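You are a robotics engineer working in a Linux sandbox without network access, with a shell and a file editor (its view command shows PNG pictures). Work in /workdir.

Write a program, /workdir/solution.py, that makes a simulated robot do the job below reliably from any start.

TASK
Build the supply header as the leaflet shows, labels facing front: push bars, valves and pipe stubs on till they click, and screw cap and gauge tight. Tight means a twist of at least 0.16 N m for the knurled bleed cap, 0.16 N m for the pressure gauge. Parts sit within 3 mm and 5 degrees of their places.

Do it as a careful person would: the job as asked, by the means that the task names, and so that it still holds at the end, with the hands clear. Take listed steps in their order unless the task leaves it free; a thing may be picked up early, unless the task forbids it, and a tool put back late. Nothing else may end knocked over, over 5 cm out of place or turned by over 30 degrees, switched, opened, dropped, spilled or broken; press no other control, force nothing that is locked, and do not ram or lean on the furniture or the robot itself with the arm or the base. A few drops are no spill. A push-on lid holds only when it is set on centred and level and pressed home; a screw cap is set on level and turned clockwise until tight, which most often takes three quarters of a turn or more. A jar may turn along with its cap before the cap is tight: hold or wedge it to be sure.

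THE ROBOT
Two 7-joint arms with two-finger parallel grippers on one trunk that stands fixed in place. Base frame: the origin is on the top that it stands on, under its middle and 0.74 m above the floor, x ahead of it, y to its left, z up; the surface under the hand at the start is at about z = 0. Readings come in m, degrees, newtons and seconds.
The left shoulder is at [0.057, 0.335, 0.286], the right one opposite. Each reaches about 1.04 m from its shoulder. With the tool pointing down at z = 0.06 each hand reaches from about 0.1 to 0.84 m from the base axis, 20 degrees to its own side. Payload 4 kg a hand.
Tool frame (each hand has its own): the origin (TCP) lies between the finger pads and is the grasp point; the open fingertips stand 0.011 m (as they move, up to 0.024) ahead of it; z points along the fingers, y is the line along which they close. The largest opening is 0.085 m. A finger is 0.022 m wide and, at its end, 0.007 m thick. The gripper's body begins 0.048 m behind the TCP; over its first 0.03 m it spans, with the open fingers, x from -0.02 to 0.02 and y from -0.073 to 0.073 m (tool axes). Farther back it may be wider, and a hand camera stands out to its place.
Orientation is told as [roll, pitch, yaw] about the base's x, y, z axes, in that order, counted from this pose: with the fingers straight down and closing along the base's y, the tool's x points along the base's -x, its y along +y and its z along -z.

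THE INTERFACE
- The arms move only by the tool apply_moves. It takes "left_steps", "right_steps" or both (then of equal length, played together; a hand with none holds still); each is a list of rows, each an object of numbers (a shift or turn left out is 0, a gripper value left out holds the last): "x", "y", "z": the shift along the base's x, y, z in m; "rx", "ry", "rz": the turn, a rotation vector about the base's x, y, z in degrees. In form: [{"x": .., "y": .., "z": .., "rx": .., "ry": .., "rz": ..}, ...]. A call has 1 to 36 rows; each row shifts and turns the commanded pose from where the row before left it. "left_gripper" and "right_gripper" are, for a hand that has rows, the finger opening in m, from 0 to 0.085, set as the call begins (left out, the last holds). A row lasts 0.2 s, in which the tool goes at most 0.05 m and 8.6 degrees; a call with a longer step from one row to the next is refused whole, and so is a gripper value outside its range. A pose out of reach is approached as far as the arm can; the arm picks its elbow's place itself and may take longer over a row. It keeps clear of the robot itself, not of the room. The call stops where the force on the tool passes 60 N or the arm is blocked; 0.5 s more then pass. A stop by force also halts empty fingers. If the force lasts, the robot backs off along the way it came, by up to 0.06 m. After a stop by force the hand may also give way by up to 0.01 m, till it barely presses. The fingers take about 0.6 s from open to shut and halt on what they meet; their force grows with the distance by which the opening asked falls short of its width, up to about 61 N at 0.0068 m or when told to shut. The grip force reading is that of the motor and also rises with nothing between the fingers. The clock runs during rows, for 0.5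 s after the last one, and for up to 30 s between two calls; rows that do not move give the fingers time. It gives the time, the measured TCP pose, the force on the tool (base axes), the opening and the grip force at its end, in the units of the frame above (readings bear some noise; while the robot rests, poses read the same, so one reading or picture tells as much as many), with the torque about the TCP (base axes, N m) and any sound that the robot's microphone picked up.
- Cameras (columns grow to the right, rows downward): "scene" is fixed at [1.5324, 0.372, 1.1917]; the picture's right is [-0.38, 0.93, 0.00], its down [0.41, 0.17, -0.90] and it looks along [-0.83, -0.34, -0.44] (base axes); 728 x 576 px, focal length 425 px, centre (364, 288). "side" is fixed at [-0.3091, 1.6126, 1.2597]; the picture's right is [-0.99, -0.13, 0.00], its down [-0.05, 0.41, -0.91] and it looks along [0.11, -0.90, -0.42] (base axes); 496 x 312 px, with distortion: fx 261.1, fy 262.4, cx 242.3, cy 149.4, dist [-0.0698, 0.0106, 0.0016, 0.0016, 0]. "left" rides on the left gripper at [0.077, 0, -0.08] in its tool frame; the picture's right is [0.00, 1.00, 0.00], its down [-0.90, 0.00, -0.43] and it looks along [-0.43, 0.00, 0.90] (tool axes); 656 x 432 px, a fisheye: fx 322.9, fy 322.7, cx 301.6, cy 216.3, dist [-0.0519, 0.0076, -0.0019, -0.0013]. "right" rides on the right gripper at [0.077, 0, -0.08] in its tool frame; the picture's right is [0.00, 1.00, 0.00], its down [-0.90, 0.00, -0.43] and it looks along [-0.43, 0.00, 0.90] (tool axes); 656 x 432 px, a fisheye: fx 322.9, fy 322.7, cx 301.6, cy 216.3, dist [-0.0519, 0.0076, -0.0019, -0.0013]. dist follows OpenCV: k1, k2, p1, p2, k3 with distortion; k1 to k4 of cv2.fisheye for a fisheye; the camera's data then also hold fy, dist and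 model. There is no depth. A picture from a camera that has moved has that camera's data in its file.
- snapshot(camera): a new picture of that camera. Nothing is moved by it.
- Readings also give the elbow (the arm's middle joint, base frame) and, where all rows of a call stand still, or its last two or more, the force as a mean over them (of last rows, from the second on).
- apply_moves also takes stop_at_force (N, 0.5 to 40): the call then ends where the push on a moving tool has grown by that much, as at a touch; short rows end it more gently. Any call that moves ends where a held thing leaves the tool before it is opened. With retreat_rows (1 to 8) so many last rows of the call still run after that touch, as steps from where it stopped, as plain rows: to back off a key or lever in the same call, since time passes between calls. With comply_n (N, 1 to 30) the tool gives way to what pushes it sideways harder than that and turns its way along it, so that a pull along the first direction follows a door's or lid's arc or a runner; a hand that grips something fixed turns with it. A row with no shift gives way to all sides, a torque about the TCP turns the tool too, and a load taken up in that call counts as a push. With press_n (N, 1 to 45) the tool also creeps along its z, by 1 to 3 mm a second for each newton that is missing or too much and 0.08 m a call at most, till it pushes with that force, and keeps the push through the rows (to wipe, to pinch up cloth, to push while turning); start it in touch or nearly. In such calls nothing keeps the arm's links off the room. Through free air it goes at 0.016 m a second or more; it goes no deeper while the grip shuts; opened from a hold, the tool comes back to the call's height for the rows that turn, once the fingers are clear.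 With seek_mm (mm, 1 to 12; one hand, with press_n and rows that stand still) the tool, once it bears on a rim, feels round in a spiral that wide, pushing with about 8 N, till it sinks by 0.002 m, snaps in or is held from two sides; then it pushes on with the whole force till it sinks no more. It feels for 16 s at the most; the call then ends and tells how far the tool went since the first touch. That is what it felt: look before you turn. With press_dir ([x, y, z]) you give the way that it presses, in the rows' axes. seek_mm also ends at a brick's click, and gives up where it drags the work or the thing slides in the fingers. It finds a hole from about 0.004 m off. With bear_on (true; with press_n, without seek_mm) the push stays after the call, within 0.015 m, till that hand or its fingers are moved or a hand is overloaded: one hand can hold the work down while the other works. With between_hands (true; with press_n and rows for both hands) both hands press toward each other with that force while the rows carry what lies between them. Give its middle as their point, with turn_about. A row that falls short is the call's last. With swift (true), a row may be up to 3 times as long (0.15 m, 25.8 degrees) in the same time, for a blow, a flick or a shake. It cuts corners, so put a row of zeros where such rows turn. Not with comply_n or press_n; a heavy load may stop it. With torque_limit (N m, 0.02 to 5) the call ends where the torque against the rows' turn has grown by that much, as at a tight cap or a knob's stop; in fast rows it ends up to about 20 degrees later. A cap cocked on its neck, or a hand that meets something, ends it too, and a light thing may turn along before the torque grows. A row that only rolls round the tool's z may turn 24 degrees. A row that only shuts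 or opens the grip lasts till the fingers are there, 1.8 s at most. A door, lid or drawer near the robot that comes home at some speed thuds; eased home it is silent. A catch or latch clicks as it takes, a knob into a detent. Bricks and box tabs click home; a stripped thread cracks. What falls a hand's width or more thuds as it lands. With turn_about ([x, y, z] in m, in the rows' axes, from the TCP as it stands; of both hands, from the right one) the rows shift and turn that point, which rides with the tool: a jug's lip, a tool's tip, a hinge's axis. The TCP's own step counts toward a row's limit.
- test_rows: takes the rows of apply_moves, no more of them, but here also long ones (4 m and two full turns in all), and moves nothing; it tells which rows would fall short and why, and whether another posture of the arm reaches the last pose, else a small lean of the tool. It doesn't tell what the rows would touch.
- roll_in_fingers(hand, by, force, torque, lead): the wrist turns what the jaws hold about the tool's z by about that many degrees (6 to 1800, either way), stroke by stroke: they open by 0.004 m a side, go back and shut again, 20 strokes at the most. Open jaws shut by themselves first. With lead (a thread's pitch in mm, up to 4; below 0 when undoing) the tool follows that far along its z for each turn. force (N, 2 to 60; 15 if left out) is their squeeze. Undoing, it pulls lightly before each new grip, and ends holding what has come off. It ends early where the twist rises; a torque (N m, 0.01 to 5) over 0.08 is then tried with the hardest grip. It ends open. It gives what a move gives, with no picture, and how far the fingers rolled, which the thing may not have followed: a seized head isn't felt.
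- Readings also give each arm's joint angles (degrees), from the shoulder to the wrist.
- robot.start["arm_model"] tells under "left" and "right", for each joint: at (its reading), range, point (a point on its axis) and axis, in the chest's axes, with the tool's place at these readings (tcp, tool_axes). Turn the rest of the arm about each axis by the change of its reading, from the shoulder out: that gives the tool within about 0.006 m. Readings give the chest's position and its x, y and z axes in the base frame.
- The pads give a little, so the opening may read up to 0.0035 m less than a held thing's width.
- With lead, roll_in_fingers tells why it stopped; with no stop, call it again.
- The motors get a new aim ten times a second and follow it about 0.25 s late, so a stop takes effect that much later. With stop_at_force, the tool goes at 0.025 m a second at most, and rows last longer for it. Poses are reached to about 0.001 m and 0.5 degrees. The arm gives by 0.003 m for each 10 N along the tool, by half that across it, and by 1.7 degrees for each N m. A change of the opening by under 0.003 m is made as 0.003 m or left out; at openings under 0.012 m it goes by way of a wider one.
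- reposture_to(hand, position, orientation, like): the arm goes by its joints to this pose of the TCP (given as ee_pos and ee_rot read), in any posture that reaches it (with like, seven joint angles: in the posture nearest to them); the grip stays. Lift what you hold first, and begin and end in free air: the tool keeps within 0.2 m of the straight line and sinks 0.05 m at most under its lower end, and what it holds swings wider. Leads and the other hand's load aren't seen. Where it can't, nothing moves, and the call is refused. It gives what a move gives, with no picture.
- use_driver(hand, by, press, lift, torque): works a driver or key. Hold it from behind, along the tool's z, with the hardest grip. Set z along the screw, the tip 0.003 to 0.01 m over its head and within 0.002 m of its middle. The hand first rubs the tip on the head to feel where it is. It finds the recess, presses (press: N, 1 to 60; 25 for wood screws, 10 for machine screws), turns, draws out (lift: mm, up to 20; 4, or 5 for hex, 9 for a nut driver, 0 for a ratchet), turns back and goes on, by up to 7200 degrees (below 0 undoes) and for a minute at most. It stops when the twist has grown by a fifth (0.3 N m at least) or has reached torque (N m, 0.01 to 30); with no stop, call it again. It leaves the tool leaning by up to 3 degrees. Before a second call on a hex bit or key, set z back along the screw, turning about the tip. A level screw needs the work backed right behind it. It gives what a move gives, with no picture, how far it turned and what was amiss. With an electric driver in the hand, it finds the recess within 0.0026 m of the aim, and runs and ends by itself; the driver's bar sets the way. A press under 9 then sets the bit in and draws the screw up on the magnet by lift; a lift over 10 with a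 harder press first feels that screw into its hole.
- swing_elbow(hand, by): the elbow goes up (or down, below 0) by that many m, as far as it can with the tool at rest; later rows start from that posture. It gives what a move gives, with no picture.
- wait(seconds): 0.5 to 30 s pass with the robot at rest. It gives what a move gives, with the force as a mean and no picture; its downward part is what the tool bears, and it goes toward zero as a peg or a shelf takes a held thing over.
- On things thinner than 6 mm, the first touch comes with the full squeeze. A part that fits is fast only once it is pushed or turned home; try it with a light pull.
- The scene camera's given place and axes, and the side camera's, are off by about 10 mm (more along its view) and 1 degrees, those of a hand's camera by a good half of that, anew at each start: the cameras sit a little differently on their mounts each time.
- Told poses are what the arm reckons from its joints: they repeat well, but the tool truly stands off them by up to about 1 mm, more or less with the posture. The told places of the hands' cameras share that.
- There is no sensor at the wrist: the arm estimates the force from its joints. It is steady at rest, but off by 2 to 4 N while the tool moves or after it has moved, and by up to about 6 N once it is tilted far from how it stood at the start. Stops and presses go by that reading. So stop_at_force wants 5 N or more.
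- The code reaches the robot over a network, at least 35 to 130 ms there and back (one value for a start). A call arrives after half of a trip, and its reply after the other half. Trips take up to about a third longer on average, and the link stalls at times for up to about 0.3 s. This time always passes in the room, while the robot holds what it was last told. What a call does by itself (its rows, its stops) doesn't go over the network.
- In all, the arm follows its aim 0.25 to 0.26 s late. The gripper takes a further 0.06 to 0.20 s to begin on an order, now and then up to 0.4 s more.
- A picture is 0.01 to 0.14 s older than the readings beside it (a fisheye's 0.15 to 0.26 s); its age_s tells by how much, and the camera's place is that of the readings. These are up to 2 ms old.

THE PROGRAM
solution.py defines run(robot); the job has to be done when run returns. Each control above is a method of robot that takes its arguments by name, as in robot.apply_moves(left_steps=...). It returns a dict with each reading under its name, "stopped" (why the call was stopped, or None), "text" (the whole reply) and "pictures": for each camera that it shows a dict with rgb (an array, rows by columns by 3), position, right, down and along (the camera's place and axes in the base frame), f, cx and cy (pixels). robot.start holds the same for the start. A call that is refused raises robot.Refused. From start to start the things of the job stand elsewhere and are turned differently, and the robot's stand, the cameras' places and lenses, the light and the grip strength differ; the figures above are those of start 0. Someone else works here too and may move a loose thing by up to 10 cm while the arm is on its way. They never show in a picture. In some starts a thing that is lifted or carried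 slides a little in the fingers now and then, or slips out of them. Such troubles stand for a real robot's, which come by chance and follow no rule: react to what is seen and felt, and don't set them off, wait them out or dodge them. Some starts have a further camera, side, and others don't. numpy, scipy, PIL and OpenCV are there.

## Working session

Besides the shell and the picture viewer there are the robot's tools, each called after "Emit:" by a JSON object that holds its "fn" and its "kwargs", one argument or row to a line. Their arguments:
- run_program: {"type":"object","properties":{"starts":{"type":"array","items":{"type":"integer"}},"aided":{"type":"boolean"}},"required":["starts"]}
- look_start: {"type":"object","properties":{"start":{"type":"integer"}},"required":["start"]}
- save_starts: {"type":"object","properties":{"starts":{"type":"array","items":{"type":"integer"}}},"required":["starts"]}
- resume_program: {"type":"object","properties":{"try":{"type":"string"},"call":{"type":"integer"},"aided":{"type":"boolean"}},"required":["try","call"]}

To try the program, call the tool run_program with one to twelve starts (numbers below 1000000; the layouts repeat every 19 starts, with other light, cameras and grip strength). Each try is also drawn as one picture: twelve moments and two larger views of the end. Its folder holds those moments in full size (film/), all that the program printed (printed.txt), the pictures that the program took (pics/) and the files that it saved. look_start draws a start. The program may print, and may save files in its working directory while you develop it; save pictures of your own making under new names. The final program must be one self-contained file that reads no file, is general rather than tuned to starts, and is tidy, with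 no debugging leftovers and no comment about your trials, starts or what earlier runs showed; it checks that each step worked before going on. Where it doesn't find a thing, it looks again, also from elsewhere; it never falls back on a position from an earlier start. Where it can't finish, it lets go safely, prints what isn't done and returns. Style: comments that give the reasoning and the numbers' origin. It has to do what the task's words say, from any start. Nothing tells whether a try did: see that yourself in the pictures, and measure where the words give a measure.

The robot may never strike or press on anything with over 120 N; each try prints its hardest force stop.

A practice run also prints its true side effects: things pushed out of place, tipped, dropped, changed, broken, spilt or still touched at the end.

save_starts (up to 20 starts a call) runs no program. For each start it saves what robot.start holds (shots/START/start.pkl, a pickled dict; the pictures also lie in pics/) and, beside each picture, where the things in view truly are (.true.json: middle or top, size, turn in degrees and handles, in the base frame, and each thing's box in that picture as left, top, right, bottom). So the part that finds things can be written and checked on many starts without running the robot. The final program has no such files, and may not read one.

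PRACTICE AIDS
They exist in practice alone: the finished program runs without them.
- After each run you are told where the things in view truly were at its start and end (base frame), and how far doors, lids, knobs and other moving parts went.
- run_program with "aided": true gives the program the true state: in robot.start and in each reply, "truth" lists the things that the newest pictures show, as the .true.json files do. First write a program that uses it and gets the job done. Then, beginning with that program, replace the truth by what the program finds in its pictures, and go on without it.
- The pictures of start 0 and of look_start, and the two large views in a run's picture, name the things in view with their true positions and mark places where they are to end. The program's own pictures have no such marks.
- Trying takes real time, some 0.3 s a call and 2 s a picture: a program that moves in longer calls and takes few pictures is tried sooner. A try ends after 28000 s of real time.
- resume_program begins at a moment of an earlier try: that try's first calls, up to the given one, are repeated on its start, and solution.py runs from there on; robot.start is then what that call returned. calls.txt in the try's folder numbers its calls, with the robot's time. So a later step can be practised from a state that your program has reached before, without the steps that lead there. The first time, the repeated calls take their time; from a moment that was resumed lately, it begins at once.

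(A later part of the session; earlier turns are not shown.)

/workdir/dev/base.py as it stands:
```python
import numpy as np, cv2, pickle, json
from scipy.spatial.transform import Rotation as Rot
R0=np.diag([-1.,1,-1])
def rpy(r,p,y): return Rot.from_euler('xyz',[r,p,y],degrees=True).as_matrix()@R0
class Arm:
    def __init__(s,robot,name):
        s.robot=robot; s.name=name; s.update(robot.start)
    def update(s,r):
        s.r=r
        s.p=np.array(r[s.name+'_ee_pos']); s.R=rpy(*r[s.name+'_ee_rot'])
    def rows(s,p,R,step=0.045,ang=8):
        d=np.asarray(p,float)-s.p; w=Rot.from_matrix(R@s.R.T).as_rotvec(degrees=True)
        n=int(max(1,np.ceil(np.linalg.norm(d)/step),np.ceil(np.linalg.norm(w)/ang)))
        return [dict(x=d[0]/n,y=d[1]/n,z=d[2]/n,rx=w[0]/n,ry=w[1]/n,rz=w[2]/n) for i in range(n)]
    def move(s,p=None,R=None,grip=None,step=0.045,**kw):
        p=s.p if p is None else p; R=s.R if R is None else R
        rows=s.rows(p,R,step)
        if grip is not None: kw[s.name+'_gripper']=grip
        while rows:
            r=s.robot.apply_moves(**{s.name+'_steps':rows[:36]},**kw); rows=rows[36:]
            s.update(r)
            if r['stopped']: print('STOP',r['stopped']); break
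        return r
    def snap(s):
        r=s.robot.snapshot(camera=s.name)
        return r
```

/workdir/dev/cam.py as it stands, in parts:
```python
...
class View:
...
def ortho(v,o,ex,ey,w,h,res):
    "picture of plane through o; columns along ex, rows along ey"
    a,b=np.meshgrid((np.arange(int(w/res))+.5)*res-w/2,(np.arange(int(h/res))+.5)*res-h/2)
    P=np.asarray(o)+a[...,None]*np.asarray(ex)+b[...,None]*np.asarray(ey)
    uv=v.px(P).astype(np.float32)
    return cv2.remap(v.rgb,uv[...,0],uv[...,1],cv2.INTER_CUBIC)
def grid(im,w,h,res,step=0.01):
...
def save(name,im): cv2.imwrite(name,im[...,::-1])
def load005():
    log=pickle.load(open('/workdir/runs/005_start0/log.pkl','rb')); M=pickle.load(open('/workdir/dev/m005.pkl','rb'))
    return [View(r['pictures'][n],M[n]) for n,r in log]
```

View /tmp/a.png

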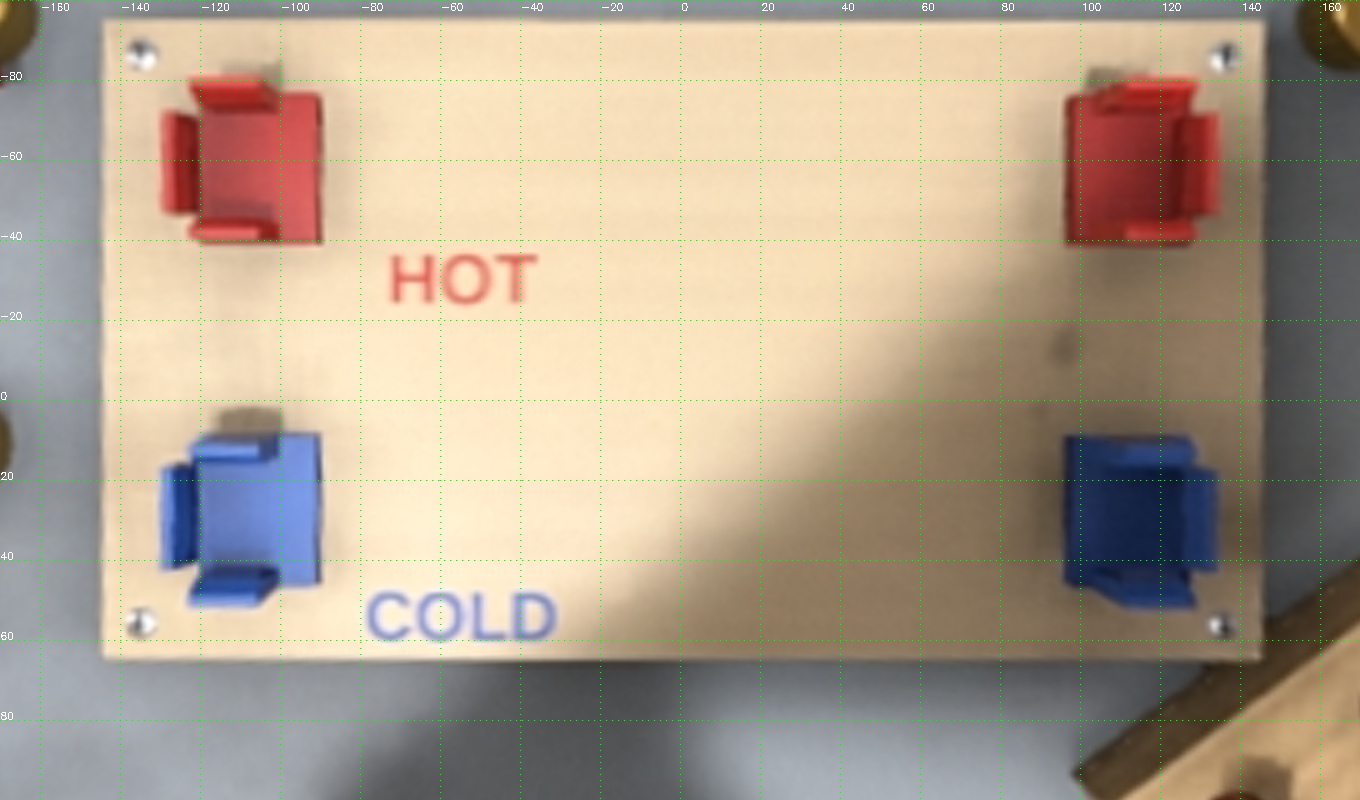

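```bash
cd /workdir/dev; cat > t2.py <<'E'
from cam import *
V=load005()
def g(i,z):
    im=ortho(V[i],[.28,.355,z],[0,-1,0],[-1,0,0],.045,.02,.0003).astype(np.float32)+1; im=im[...,0]/im[...,1]; return (im-im.mean())/im.std()
for a,b in[(2,4),(1,5),(8,10),(3,5),(0,8),(6,7),(23,24),(21,25)]:
    zs=np.arange(0.005,0.03,0.0002); c=[(g(a,z)*g(b,z)).mean() for z in zs]; print(a,b,zs[np.argmax(c)].round(4),max(c))
def crop(v,P,size,n=440):
    d=np.asarray(P)-v.p; d/=np.linalg.norm(d); ex=np.cross(d,[0,0,1.]); ex/=np.linalg.norm(ex); ey=np.cross(d,ex)
    return ortho(v,P,ex,ey,size,size,size/n-1e-12)
ims=[crop(V[i],P,.07) for i,P in[(8,[.308,.41,.03]),(11,[.308,.41,.03]),(10,[.222,.41,.03]),(29,[.308,.19,.03]),(30,[.222,.19,.03]),(32,[.222,.19,.03])]]
save('/tmp/a.png',np.vstack([np.hstack(ims[:3]),np.hstack(ims[3:])]))
E
python3 t2.py
```

```text
2 4 0.0168 0.9861176
1 5 0.015 0.9744291
8 10 0.0172 0.9847605
3 5 0.0216 0.97986454
0 8 0.0166 0.9365692
6 7 0.0208 0.9801184
23 24 0.017 0.9531826
21 25 0.0166 0.9737605
```

View /tmp/a.png

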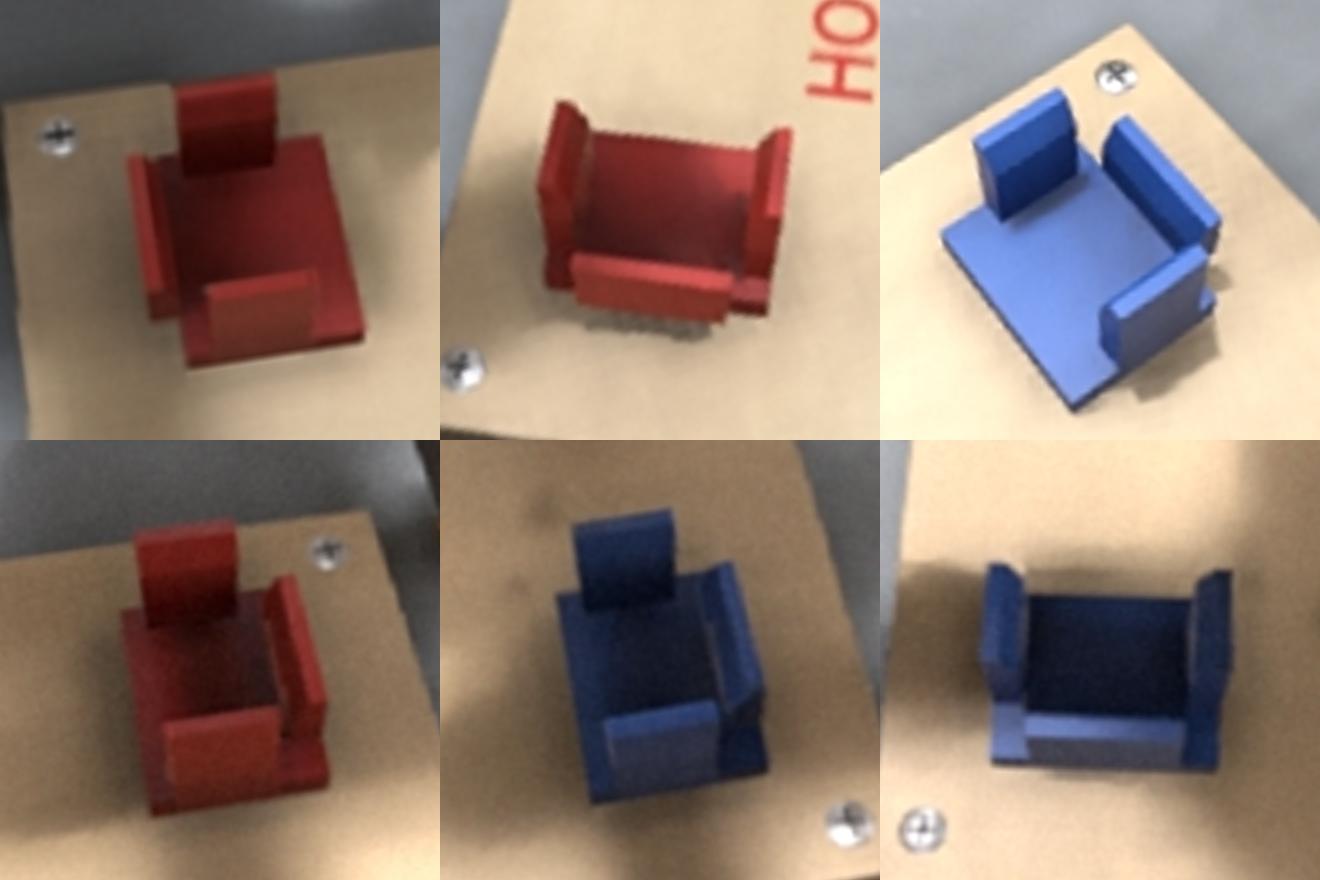

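```bash
cd /workdir/dev; cat >> cam.py <<'E'
def crop(v,P,size,n=440):
    d=np.asarray(P)-v.p; d/=np.linalg.norm(d); ex=np.cross(d,[0,0,1.]); ex/=np.linalg.norm(ex); ey=np.cross(d,ex)
    return ortho(v,P,ex,ey,size,size,size/n-1e-12)
E
cat > t2.py <<'E'
from cam import *
V=load005()
a=np.radians(-94); ex=np.array([np.cos(a),np.sin(a),0]); ey=np.array([np.sin(a),-np.cos(a),0])
c=np.array([.414,.428,0])
res=.0002
ims=[grid(ortho(V[14],c+[0,0,.05],ex,ey,.26,.04,res),.26,.04,res),
grid(ortho(V[13],c+[0,0,.026],ex,ey,.26,.04,res),.26,.04,res),
grid(ortho(V[8],c+[0,0,.03],ex,[0,0,-1],.26,.07,res),.26,.07,res),
grid(ortho(V[8],c+[0,0,.02]+ey*.013,ex,[0,0,-1],.26,.05,res),.26,.05,res)]
save('/tmp/a.png',np.vstack(ims))
E
python3 t2.py
```

```text
(no output)
```

View /tmp/a.png

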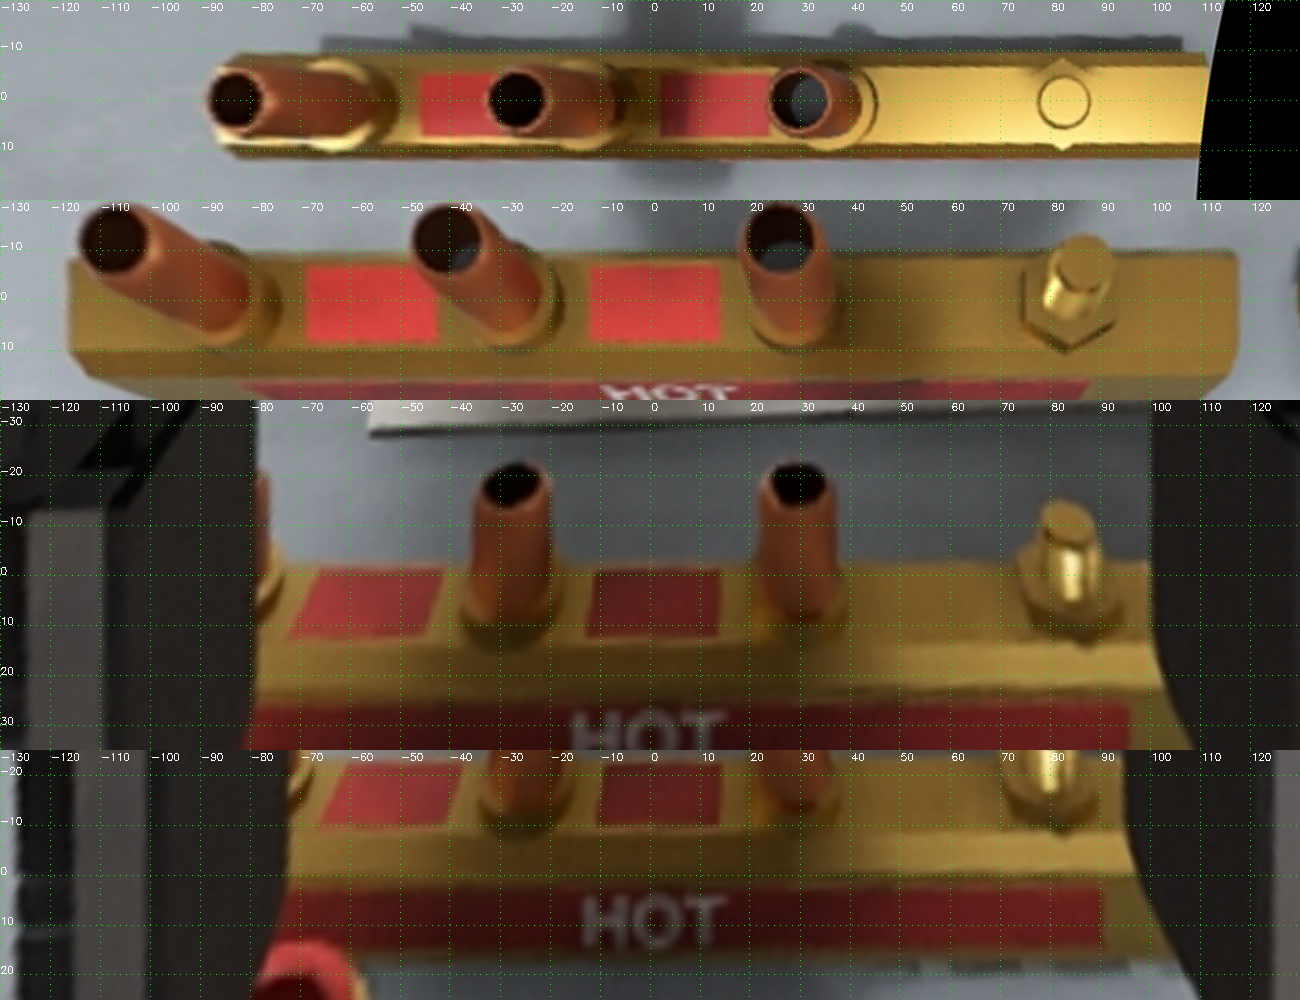

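```bash
cd /workdir/dev; cat > t2.py <<'E'
from cam import *
ims=[]
for s in range(19):
    st=pickle.load(open(f'../shots/{s}/start.pkl','rb'))
    v=View(st['pictures']['right']); l=View(st['pictures']['left'])
    a=ortho(v,[.3,.2,.016],[0,-1,0],[-1,0,0],1.2,.5,.0025); b=ortho(l,[.3,.2,.016],[0,-1,0],[-1,0,0],1.2,.5,.0025)
    ym=(v.p[1]+l.p[1])/2; k=int((.8-ym)/.0025)
    bad=a.sum(2)<20; badl=b.sum(2)<20
    m=np.zeros(bad.shape,bool); m[:,:k]=True; m=(m&~badl)|bad
    a[m]=b[m]
    for y in np.arange(-.3,.8,.1): a[::5,int((.8-y)/.0025)]=(0,255,0); cv2.putText(a,'%d'%round(y*10),(int((.8-y)/.0025),198),0,.35,(255,255,0))
    for x in np.arange(.1,.55,.1): a[int((.55-x)/.0025),::5]=(0,255,0)
    cv2.putText(a,str(s),(5,20),0,.7,(255,255,0),2)
    ims.append(a)
ims.append(0*a)
save('/tmp/a.png',np.vstack([np.hstack(ims[i:i+4]) for i in range(0,20,4)]))
E
python3 t2.py
```

```text
(no output)
```

View /tmp/a.png

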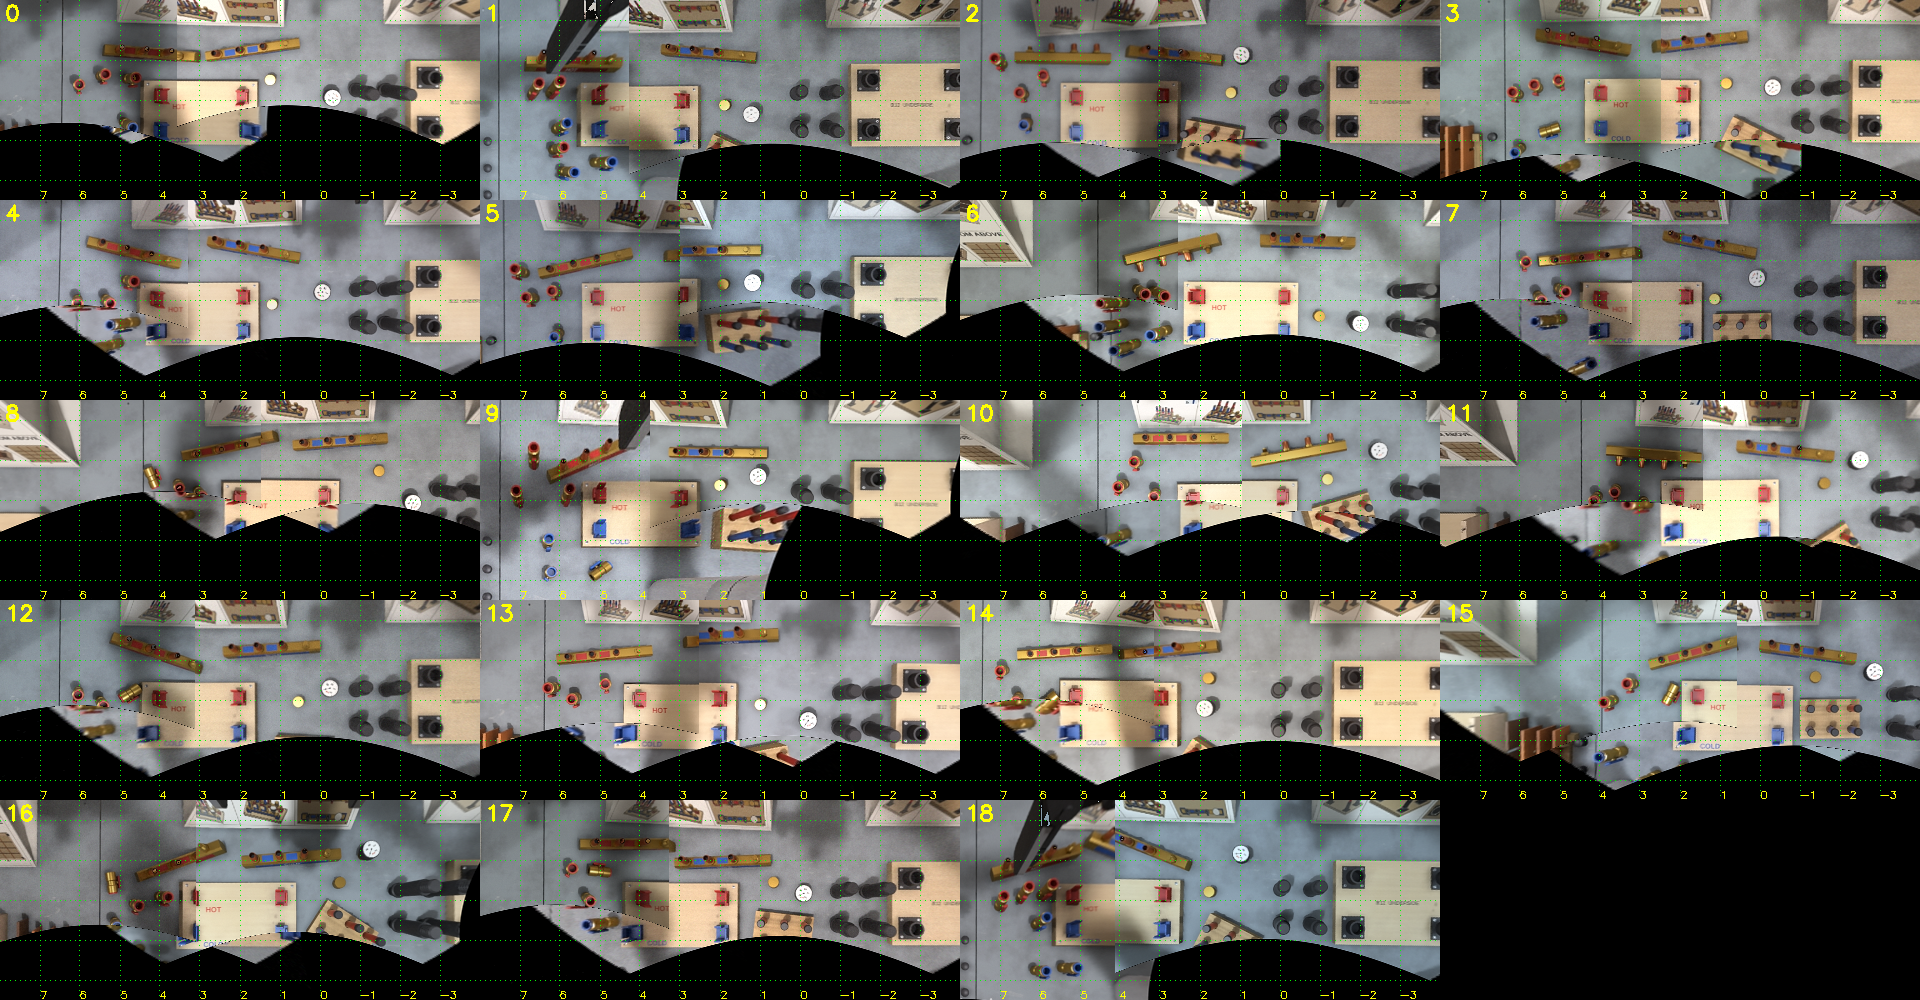

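```bash
cd /workdir; cat >> dev/base.py <<'E'
LOG=open('log.txt','w')
def P(*a): print(*a,file=LOG,flush=True)
KNOWN=('time','_ee_pos','_ee_rot','_wrist_force','_torque','_grip_width','_grasp_force','_joint angles','_elbow','chest','joints allow')
def rep(A,r,tag=''):
    n=A.name; A.update(r)
    ex=[l for l in r['text'].split('\n') if not any(k in l.split(':')[0] for k in KNOWN)]
    P(tag,r['time'],r[n+'_ee_pos'],r[n+'_ee_rot'],'F',r[n+'_wrist_force'],'T',r[n+'_torque'],'w',r[n+'_grip_width'],r[n+'_grasp_force'],r['stopped'],ex)
def tr(r,name):
    for t in r.get('truth',[]):
        if name in t['name']: P('   ',t['name'],t['centre'],t['yaw'],t['tilt'])
def rows(A,rs,tag='',grip=None,**kw):
    if grip is not None: kw[A.name+'_gripper']=grip
    r=A.robot.apply_moves(**{A.name+'_steps':rs},**kw); rep(A,r,tag); return r
E
cat dev/base.py > solution.py; cat >> solution.py <<'E'
def run(robot):
    L=Arm(robot,'left'); R=Arm(robot,'right')
    R.move([0.40,-0.2,0.30],rpy(0,0,0))
    def bar(A,c,yaw,tgt,ty):
        A.move([c[0],c[1],0.15],rpy(0,0,yaw),grip=0.05)
        rep(A,A.move([c[0],c[1],0.028],rpy(0,0,yaw)),'down')
        rows(A,[{}]*2,'grip',grip=0.0); A.snap()
        rep(A,A.move([c[0],c[1],0.10],rpy(0,0,yaw)),'up')
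        rep(A,robot.wait(seconds=0.5),'wait')
        A.move([tgt[0],tgt[1],0.10],rpy(0,0,ty))
        rep(A,A.move([tgt[0],tgt[1],0.072],rpy(0,0,ty)),'above'); tr(A.snap(),'bar')
        for i in range(22):
            r=rows(A,[dict(z=-0.002),{},{}],'step')
            if r[A.name+'_wrist_force'][2]>45 or 'click' in r['text']: break
        rows(A,[{}]*3,'hold'); tr(A.snap(),'bar')
        rows(A,[dict(z=0.002),{},{}],'up')
        rows(A,[dict(z=0.002),{},{}],'up')
        rows(A,[{}]*2,'open',grip=0.045)
        A.move(A.p+[0,0,0.1]); tr(A.snap(),'bar')
    bar(L,(0.414,0.428),86,(0.3077,0.2991),90)
    L.move([0.35,0.6,0.25],rpy(0,0,0))
    bar(R,(0.425,0.166),99,(0.2227,0.2991),90)
E
```

```text
(no output)
```

Emit:
{"fn": "run_program", "kwargs": {
  "starts": [0],
  "aided": true
}}

```text
start 0: the program ran to its end; ended at 88 s after 75 calls; force stops 0; side effects: none; picture: runs/006_start0/film.png
truly, at the start (base frame, m): hot header bar middle [0.414, 0.428, 0.025], turned -94.0 degrees; cold header bar middle [0.425, 0.166, 0.025], turned -81.0 degrees; knurled bleed cap middle [0.349, 0.123, 0.009], turned -80.0 degrees; pressure gauge middle [0.307, -0.03, 0.018], turned 30.0 degrees; red valve middle [0.345, 0.481, 0.027], turned -78.0 degrees; red valve middle [0.352, 0.55, 0.027], turned -85.0 degrees; red valve middle [0.328, 0.61, 0.027], turned -88.0 degrees; red pipe stub middle [0.146, 0.166, 0.041], turned -53.0 degrees; red pipe stub middle [0.176, 0.125, 0.041], turned -53.0 degrees; red pipe stub middle [0.206, 0.085, 0.041], turned -53.0 degrees; blue valve middle [0.141, 0.509, 0.027], turned -106.0 degrees; blue valve middle [0.232, 0.488, 0.027], turned -83.0 degrees; blue valve middle [0.13, 0.562, 0.012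], turned -79.0 degrees; blue pipe stub middle [0.106, 0.136, 0.041], turned -53.0 degrees; blue pipe stub middle [0.136, 0.096, 0.041], turned -53.0 degrees; blue pipe stub middle [0.166, 0.055, 0.041], turned -53.0 degrees
truly, at the end (base frame, m): hot header bar middle [0.307, 0.3, 0.049], turned -90.0 degrees; cold header bar middle [0.425, 0.166, 0.025], turned -81.0 degrees; knurled bleed cap middle [0.349, 0.123, 0.009], turned -80.0 degrees; pressure gauge middle [0.307, -0.03, 0.018], turned 30.0 degrees; red valve middle [0.345, 0.481, 0.027], turned -78.0 degrees; red valve middle [0.352, 0.55, 0.027], turned -85.0 degrees; red valve middle [0.328, 0.61, 0.027], turned -88.0 degrees; red pipe stub middle [0.146, 0.166, 0.041], turned -53.0 degrees; red pipe stub middle [0.176, 0.125, 0.041], turned -53.0 degrees; red pipe stub middle [0.206, 0.085, 0.041], turned -53.0 degrees; blue valve middle [0.141, 0.509, 0.027], turned -106.0 degrees; blue valve middle [0.232, 0.488, 0.027], turned -83.0 degrees; blue valve middle [0.13, 0.562, 0.012], turned -79.0 degrees; blue pipe stub middle [0.106, 0.136, 0.041], turned -53.0 degrees; blue pipe stub middle [0.136, 0.096, 0.041], turned -53.0 degrees; blue pipe stub middle [0.166, 0.055, 0.041], turned -53.0 degrees
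```

```bash
cd /workdir; cut -c1-260 runs/006_start0/log.txt | awk 'NR<36 || (NR>36 && NR<46)'
```

```text
down 7.3 [0.4128, 0.4283, 0.0277] [0.1, 0.6, 86.0] F [-2.2, -0.6, 0.9] T [0.13, -0.51, 0.04] w 0.0504 0.1 None []
grip 8.7 [0.4131, 0.428, 0.0281] [0.0, 0.6, 85.9] F [-0.9, 0.7, 1.0] T [-0.14, -0.35, 0.04] w 0.026 61.0 None ['left_mean force: [-1.23, 0.27, 0.42]', 'right_mean force: [-0.33, -0.62, -2.29]']
up 9.8 [0.4141, 0.4278, 0.1006] [0.0, -0.1, 86.0] F [-3.3, -0.3, -3.8] T [-0.12, -0.44, -0.12] w 0.026 60.7 None []
wait 10.9 [0.4139, 0.4277, 0.1005] [-0.1, -0.1, 86.0] F [-3.3, -0.4, -3.8] T [-0.1, -0.47, -0.1] w 0.026 60.6 None ['left_mean force: [-3.35, -0.35, -3.8]', 'right_mean force: [-0.32, -0.63, -2.29]']
above 13.0 [0.3076, 0.2998, 0.0728] [-0.2, -0.1, 90.4] F [-2.8, 0.1, -3.2] T [-0.07, -0.42, -0.16] w 0.026 60.6 None []
    hot header bar [0.308, 0.3, 0.07] -89.0 1
    cold header bar [0.425, 0.166, 0.025] -81.0 0
step 14.2 [0.3072, 0.2993, 0.0702] [-0.1, -0.2, 90.4] F [-1.6, -0.3, -2.8] T [0.05, -0.34, 0.01] w 0.026 60.3 None ['left_mean force: [-1.5, -0.4, -3.03]', 'right_mean force: [-0.35, -0.62, -2.29]']
step 15.4 [0.3073, 0.2991, 0.0682] [-0.1, -0.2, 90.4] F [-2.3, 0.6, -2.5] T [-0.04, -0.46, 0.05] w 0.026 60.6 None ['left_mean force: [-2.25, 0.62, -2.48]', 'right_mean force: [-0.34, -0.62, -2.31]']
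step 16.6 [0.3075, 0.299, 0.0664] [-0.1, -0.1, 90.3] F [-2.6, -2.2, -3.4] T [0.25, -0.29, -0.11] w 0.026 60.9 None ['left_mean force: [-2.58, -2.04, -3.44]', 'right_mean force: [-0.35, -0.61, -2.3]']
step 17.7 [0.3073, 0.299, 0.0646] [-0.1, 0.1, 90.1] F [-2.3, -1.2, -2.1] T [0.05, -0.13, 0.03] w 0.026 60.8 None ['left_mean force: [-2.43, -1.19, -2.16]', 'right_mean force: [-0.33, -0.62, -2.3]']
step 18.9 [0.307, 0.2992, 0.0623] [0.0, -0.2, 90.2] F [-3.2, 0.2, -2.5] T [-0.01, -0.32, -0.14] w 0.026 60.6 None ['left_mean force: [-3.31, 0.1, -2.38]', 'right_mean force: [-0.34, -0.61, -2.3]']
step 20.0 [0.3072, 0.2991, 0.0605] [0.0, -0.1, 90.1] F [-3.5, -0.7, -1.7] T [0.05, -0.42, -0.23] w 0.026 60.6 None ['left_mean force: [-3.8, -0.55, -1.72]', 'right_mean force: [-0.33, -0.63, -2.3]']
step 21.2 [0.3074, 0.2992, 0.0585] [0.0, 0.1, 90.0] F [-4.4, -0.9, -3.5] T [0.09, -0.13, -0.13] w 0.026 61.0 None ['left_mean force: [-4.42, -0.76, -3.47]', 'right_mean force: [-0.32, -0.64, -2.3]']
step 22.4 [0.3073, 0.299, 0.0563] [-0.1, -0.1, 90.1] F [-3.7, -0.8, -2.9] T [0.08, -0.52, -0.15] w 0.026 60.4 None ['left_mean force: [-3.81, -0.56, -2.95]', 'right_mean force: [-0.33, -0.63, -2.29]']
step 23.5 [0.307, 0.2992, 0.0546] [0.0, -0.1, 90.2] F [-2.3, 3.0, -3.8] T [-0.3, -0.17, -0.02] w 0.026 60.2 None ['left_mean force: [-2.62, 2.48, -3.78]', 'right_mean force: [-0.33, -0.63, -2.3]']
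step 24.7 [0.3075, 0.2996, 0.0533] [0.0, 0.2, 90.1] F [-6.4, 0.8, -0.2] T [-0.11, -0.62, -0.2] w 0.026 60.4 None ['left_mean force: [-6.44, 0.77, -0.28]', 'right_mean force: [-0.34, -0.64, -2.3]']
step 25.9 [0.3075, 0.2996, 0.0532] [0.0, 0.3, 90.1] F [-5.0, 1.7, 5.3] T [-0.3, -0.48, -0.07] w 0.026 60.9 None ['left_mean force: [-5.42, 1.28, 5.49]', 'right_mean force: [-0.34, -0.62, -2.31]']
step 27.0 [0.3074, 0.2996, 0.0532] [0.0, 0.2, 90.1] F [-4.3, 2.3, 8.6] T [-0.55, 0.07, -0.15] w 0.026 61.3 None ['left_mean force: [-5.07, 1.2, 9.27]', 'right_mean force: [-0.35, -0.64, -2.3]']
step 28.2 [0.3076, 0.2995, 0.0531] [0.0, 0.2, 90.0] F [-7.7, 1.9, 13.1] T [-0.06, -0.59, -0.2] w 0.026 61.2 None ['left_mean force: [-7.1, 1.36, 14.62]', 'right_mean force: [-0.33, -0.64, -2.31]']
step 29.3 [0.3076, 0.2995, 0.053] [0.0, 0.1, 90.0] F [-7.3, 1.4, 19.0] T [-0.26, -0.22, -0.17] w 0.026 60.7 None ['left_mean force: [-7.4, 1.46, 19.05]', 'right_mean force: [-0.33, -0.65, -2.31]']
step 30.5 [0.3069, 0.2996, 0.0523] [0.0, 0.1, 90.0] F [-8.2, 3.6, 22.8] T [-0.51, -0.05, -0.21] w 0.026 60.6 None ['left_mean force: [-8.51, 3.47, 23.7]', 'right_mean force: [-0.34, -0.66, -2.29]', 'heard: snap']
step 31.6 [0.3069, 0.2996, 0.0523] [0.0, 0.1, 90.1] F [-11.8, 4.6, 29.5] T [-0.5, -0.01, -0.15] w 0.026 60.5 None ['left_mean force: [-12.25, 4.37, 29.57]', 'right_mean force: [-0.34, -0.67, -2.28]']
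step 32.8 [0.3069, 0.2996, 0.0522] [0.1, 0.0, 90.1] F [-10.4, 5.0, 34.5] T [-0.42, 0.0, -0.23] w 0.026 60.9 None ['left_mean force: [-10.59, 4.98, 34.67]', 'right_mean force: [-0.34, -0.67, -2.28]']
step 34.0 [0.3069, 0.2996, 0.0522] [0.1, -0.1, 90.1] F [-12.4, 4.7, 39.9] T [-0.37, 0.02, -0.13] w 0.026 60.6 None ['left_mean force: [-12.53, 4.87, 39.92]', 'right_mean force: [-0.35, -0.68, -2.26]']
step 35.1 [0.3069, 0.2995, 0.0522] [0.1, -0.3, 90.1] F [-13.5, 4.4, 45.5] T [-0.27, 0.03, -0.14] w 0.026 60.3 None ['left_mean force: [-13.57, 4.56, 45.41]', 'right_mean force: [-0.34, -0.67, -2.26]']
hold 36.3 [0.3069, 0.2995, 0.0522] [0.1, -0.3, 90.1] F [-13.5, 4.4, 45.4] T [-0.26, 0.02, -0.16] w 0.026 60.5 None ['left_mean force: [-13.51, 4.44, 45.48]', 'right_mean force: [-0.34, -0.68, -2.26]']
    hot header bar [0.307, 0.3, 0.049] -90.0 0
    cold header bar [0.425, 0.166, 0.025] -81.0 0
up 37.5 [0.307, 0.2995, 0.0521] [0.1, -0.3, 90.1] F [-15.8, 3.9, 43.1] T [-0.26, 0.01, -0.22] w 0.026 60.7 None ['left_mean force: [-15.75, 3.69, 43.43]', 'right_mean force: [-0.34, -0.68, -2.27]']
up 38.7 [0.3069, 0.2995, 0.0521] [0.1, -0.3, 90.1] F [-12.2, 4.2, 37.5] T [-0.17, -0.1, -0.17] w 0.026 61.0 None ['left_mean force: [-11.61, 4.41, 37.08]', 'right_mean force: [-0.34, -0.69, -2.27]']
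open 40.3 [0.3069, 0.2995, 0.0521] [0.1, -0.3, 90.0] F [-1.2, 0.0, 0.4] T [0.04, -0.4, 0.09] w 0.0452 0.0 None ['left_mean force: [-1.18, 0.43, 0.03]', 'right_mean force: [-0.16, -0.61, -2.1]']
    hot header bar [0.307, 0.3, 0.049] -90.0 0
    cold header bar [0.425, 0.166, 0.025] -81.0 0
down 50.1 [0.4222, 0.1289, 0.1578] [0.0, -0.2, 89.0] F [-0.8, -1.9, 0.4] T [0.28, -0.13, 0.0] w 0.05 0.0 None ['right hand out of reach, approached as far as the arm can: row 1 (row 1: joint 7 at its end (1 is at the shoulder); short by 0.029 m and 2.0 degrees
up 52.5 [0.4223, 0.1286, 0.1569] [0.0, -0.2, 89.0] F [-0.8, -2.3, 0.6] T [0.37, -0.14, -0.01] w 0.0 49.5 None ['right hand out of reach, approached as far as the arm can: row 1 (row 1: joint 7 at its end (1 is at the shoulder); short by 0.033 m and 5.0 degrees
wait 53.5 [0.4223, 0.1287, 0.157] [0.0, -0.2, 89.0] F [-0.9, -2.3, 0.6] T [0.36, -0.13, -0.01] w 0.0 48.8 None ['left_mean force: [-1.48, -0.68, -0.6]', 'right_mean force: [-0.86, -2.26, 0.6]']
above 56.0 [0.2867, 0.2435, 0.1179] [0.1, 0.1, 89.6] F [-2.6, -1.0, -1.3] T [0.18, -0.46, -0.08] w 0.0 49.0 None ['right hand out of reach, approached as far as the arm can: row 1 (row 1: the arm would meet the other arm; short by 0.032 m and 0.0 degrees)']
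    hot header bar [0.307, 0.3, 0.049] -90.0 0
    cold header bar [0.425, 0.166, 0.025] -81.0 0
step 57.2 [0.2866, 0.2436, 0.1157] [0.1, 0.0, 89.7] F [-1.7, -0.7, -1.1] T [0.21, -0.31, 0.01] w 0.0 49.4 None ['left_mean force: [-1.79, -0.75, -0.48]', 'right_mean force: [-1.99, -0.75, -1.08]']
step 58.4 [0.2866, 0.2435, 0.1145] [0.1, 0.0, 89.7] F [-1.7, -0.5, -1.3] T [0.07, -0.43, -0.06] w 0.0 48.9 None ['left_mean force: [-1.77, -0.75, -0.49]', 'right_mean force: [-1.65, -0.59, -1.29]']
step 59.6 [0.2867, 0.2436, 0.1123] [0.1, 0.0, 89.6] F [-2.6, -0.8, -0.9] T [0.15, -0.57, -0.02] w 0.0 49.5 None ['left_mean force: [-1.77, -0.72, -0.49]', 'right_mean force: [-2.6, -0.72, -0.93]']
step 60.7 [0.2866, 0.2439, 0.1101] [0.1, 0.0, 89.6] F [-2.3, -1.4, -0.7] T [0.19, -0.5, -0.01] w 0.0 49.0 None ['left_mean force: [-1.75, -0.71, -0.46]', 'right_mean force: [-2.29, -1.28, -0.8]']
```

```bash
cd /workdir; cat dev/base.py > solution.py; cat >> solution.py <<'E'
def run(robot):
    L=Arm(robot,'left'); R=Arm(robot,'right')
    def go(A,p,rot):
        r=A.move(p,rpy(*rot)); n=A.name
        P(n,p,rot,'t',r['time'],A.p.round(3),r[n+'_ee_rot'],r[n+'_joint angles'],r[n+'_elbow'],[v[:150] for k,v in r.items() if 'reach' in k])
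    def rp(A,p,rot,like=None):
        n=A.name
        try:
            r=robot.reposture_to(hand=n,position=p,orientation=list(rot),**({'like':like} if like else {})); A.update(r)
            P('RP',n,p,rot,'t',r['time'],A.p.round(3),r[n+'_ee_rot'],r[n+'_joint angles'],r[n+'_elbow'])
        except robot.Refused as e: P('refused',e)
    go(R,[0.35,-0.45,0.30],(0,0,0))
    for p,rot in [([.4,.55,.2],(0,0,0)),([.35,.45,.2],(0,0,0)),([.35,.33,.2],(0,0,0)),([.35,.2,.2],(0,0,0)),([.35,.1,.2],(0,0,0)),([.35,.0,.2],(0,0,0)),([.35,.33,.2],(0,0,0)),([.35,.33,.2],(0,0,45)),([.35,.33,.2],(0,0,90)),
        ([.35,.33,.2],(0,0,0)),([.35,.33,.2],(0,0,-90)),([.35,.33,.2],(0,0,-180)),([.35,.33,.2],(0,0,-90)),([.35,.33,.2],(0,0,0)),([.22,.33,.15],(0,15,0)),([.22,.25,.15],(0,15,0)),([.22,.45,.15],(0,15,0)),([.13,.5,.15],(0,15,0)),([.13,.5,.15],(-20,15,0))]:
        go(L,p,rot)
    go(L,[.35,.33,.25],(0,0,0))
    rp(L,[.35,.2,.25],(0,0,0),[25,10,0,110,0,60,150])
    for p,rot in [([.35,.33,.2],(0,0,0)),([.35,.45,.2],(0,0,0)),([.35,.6,.2],(0,0,0)),([.15,.6,.2],(0,0,0))]: go(L,p,rot)
    rp(L,[.15,.7,.3],(0,0,0),[-75,10,0,110,0,60,-100])
    for p,rot in [([.35,-.2,.2],(0,0,0)),([.35,.1,.2],(0,0,0)),([.25,.3,.2],(0,0,0)),([.25,.3,.2],(0,0,90)),([.25,.3,.2],(0,0,0)),([.25,.3,.2],(0,0,-90)),([.25,.48,.17],(25,0,0)),([.15,.1,.17],(0,0,0)),([.11,-.1,.17],(0,0,0)),([.11,-.2,.17],(0,0,0)),([.11,-.2,.17],(0,15,0)),([.3,-.3,.25],(0,0,0))]:
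        go(R,p,rot)
E
```

```text
(no output)
```

Emit:
{"fn": "run_program", "kwargs": {
  "starts": [0]
}}

```text
start 0: the program ran to its end; ended at 109 s after 39 calls; force stops 0; side effects: none; picture: runs/007_start0/film.png
truly, at the start (base frame, m): hot header bar middle [0.414, 0.428, 0.025], turned -94.0 degrees; cold header bar middle [0.425, 0.166, 0.025], turned -81.0 degrees; knurled bleed cap middle [0.349, 0.123, 0.009], turned -80.0 degrees; pressure gauge middle [0.307, -0.03, 0.018], turned 30.0 degrees; red valve middle [0.345, 0.481, 0.027], turned -78.0 degrees; red valve middle [0.352, 0.55, 0.027], turned -85.0 degrees; red valve middle [0.328, 0.61, 0.027], turned -88.0 degrees; red pipe stub middle [0.146, 0.166, 0.041], turned -53.0 degrees; red pipe stub middle [0.176, 0.125, 0.041], turned -53.0 degrees; red pipe stub middle [0.206, 0.085, 0.041], turned -53.0 degrees; blue valve middle [0.141, 0.509, 0.027], turned -106.0 degrees; blue valve middle [0.232, 0.488, 0.027], turned -83.0 degrees; blue valve middle [0.13, 0.562, 0.012], turned -79.0 degrees; blue pipe stub middle [0.106, 0.136, 0.041], turned -53.0 degrees; blue pipe stub middle [0.136, 0.096, 0.041], turned -53.0 degrees; blue pipe stub middle [0.166, 0.055, 0.041], turned -53.0 degrees
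truly, at the end (base frame, m): hot header bar middle [0.414, 0.428, 0.025], turned -94.0 degrees; cold header bar middle [0.425, 0.166, 0.025], turned -81.0 degrees; knurled bleed cap middle [0.349, 0.123, 0.009], turned -80.0 degrees; pressure gauge middle [0.307, -0.03, 0.018], turned 30.0 degrees; red valve middle [0.345, 0.481, 0.027], turned -78.0 degrees; red valve middle [0.352, 0.55, 0.027], turned -85.0 degrees; red valve middle [0.328, 0.61, 0.027], turned -88.0 degrees; red pipe stub middle [0.146, 0.166, 0.041], turned -53.0 degrees; red pipe stub middle [0.176, 0.125, 0.041], turned -53.0 degrees; red pipe stub middle [0.206, 0.085, 0.041], turned -53.0 degrees; blue valve middle [0.141, 0.509, 0.027], turned -106.0 degrees; blue valve middle [0.232, 0.488, 0.027], turned -83.0 degrees; blue valve middle [0.13, 0.562, 0.012], turned -79.0 degrees; blue pipe stub middle [0.106, 0.136, 0.041], turned -53.0 degrees; blue pipe stub middle [0.136, 0.096, 0.041], turned -53.0 degrees; blue pipe stub middle [0.166, 0.055, 0.041], turned -53.0 degrees
```

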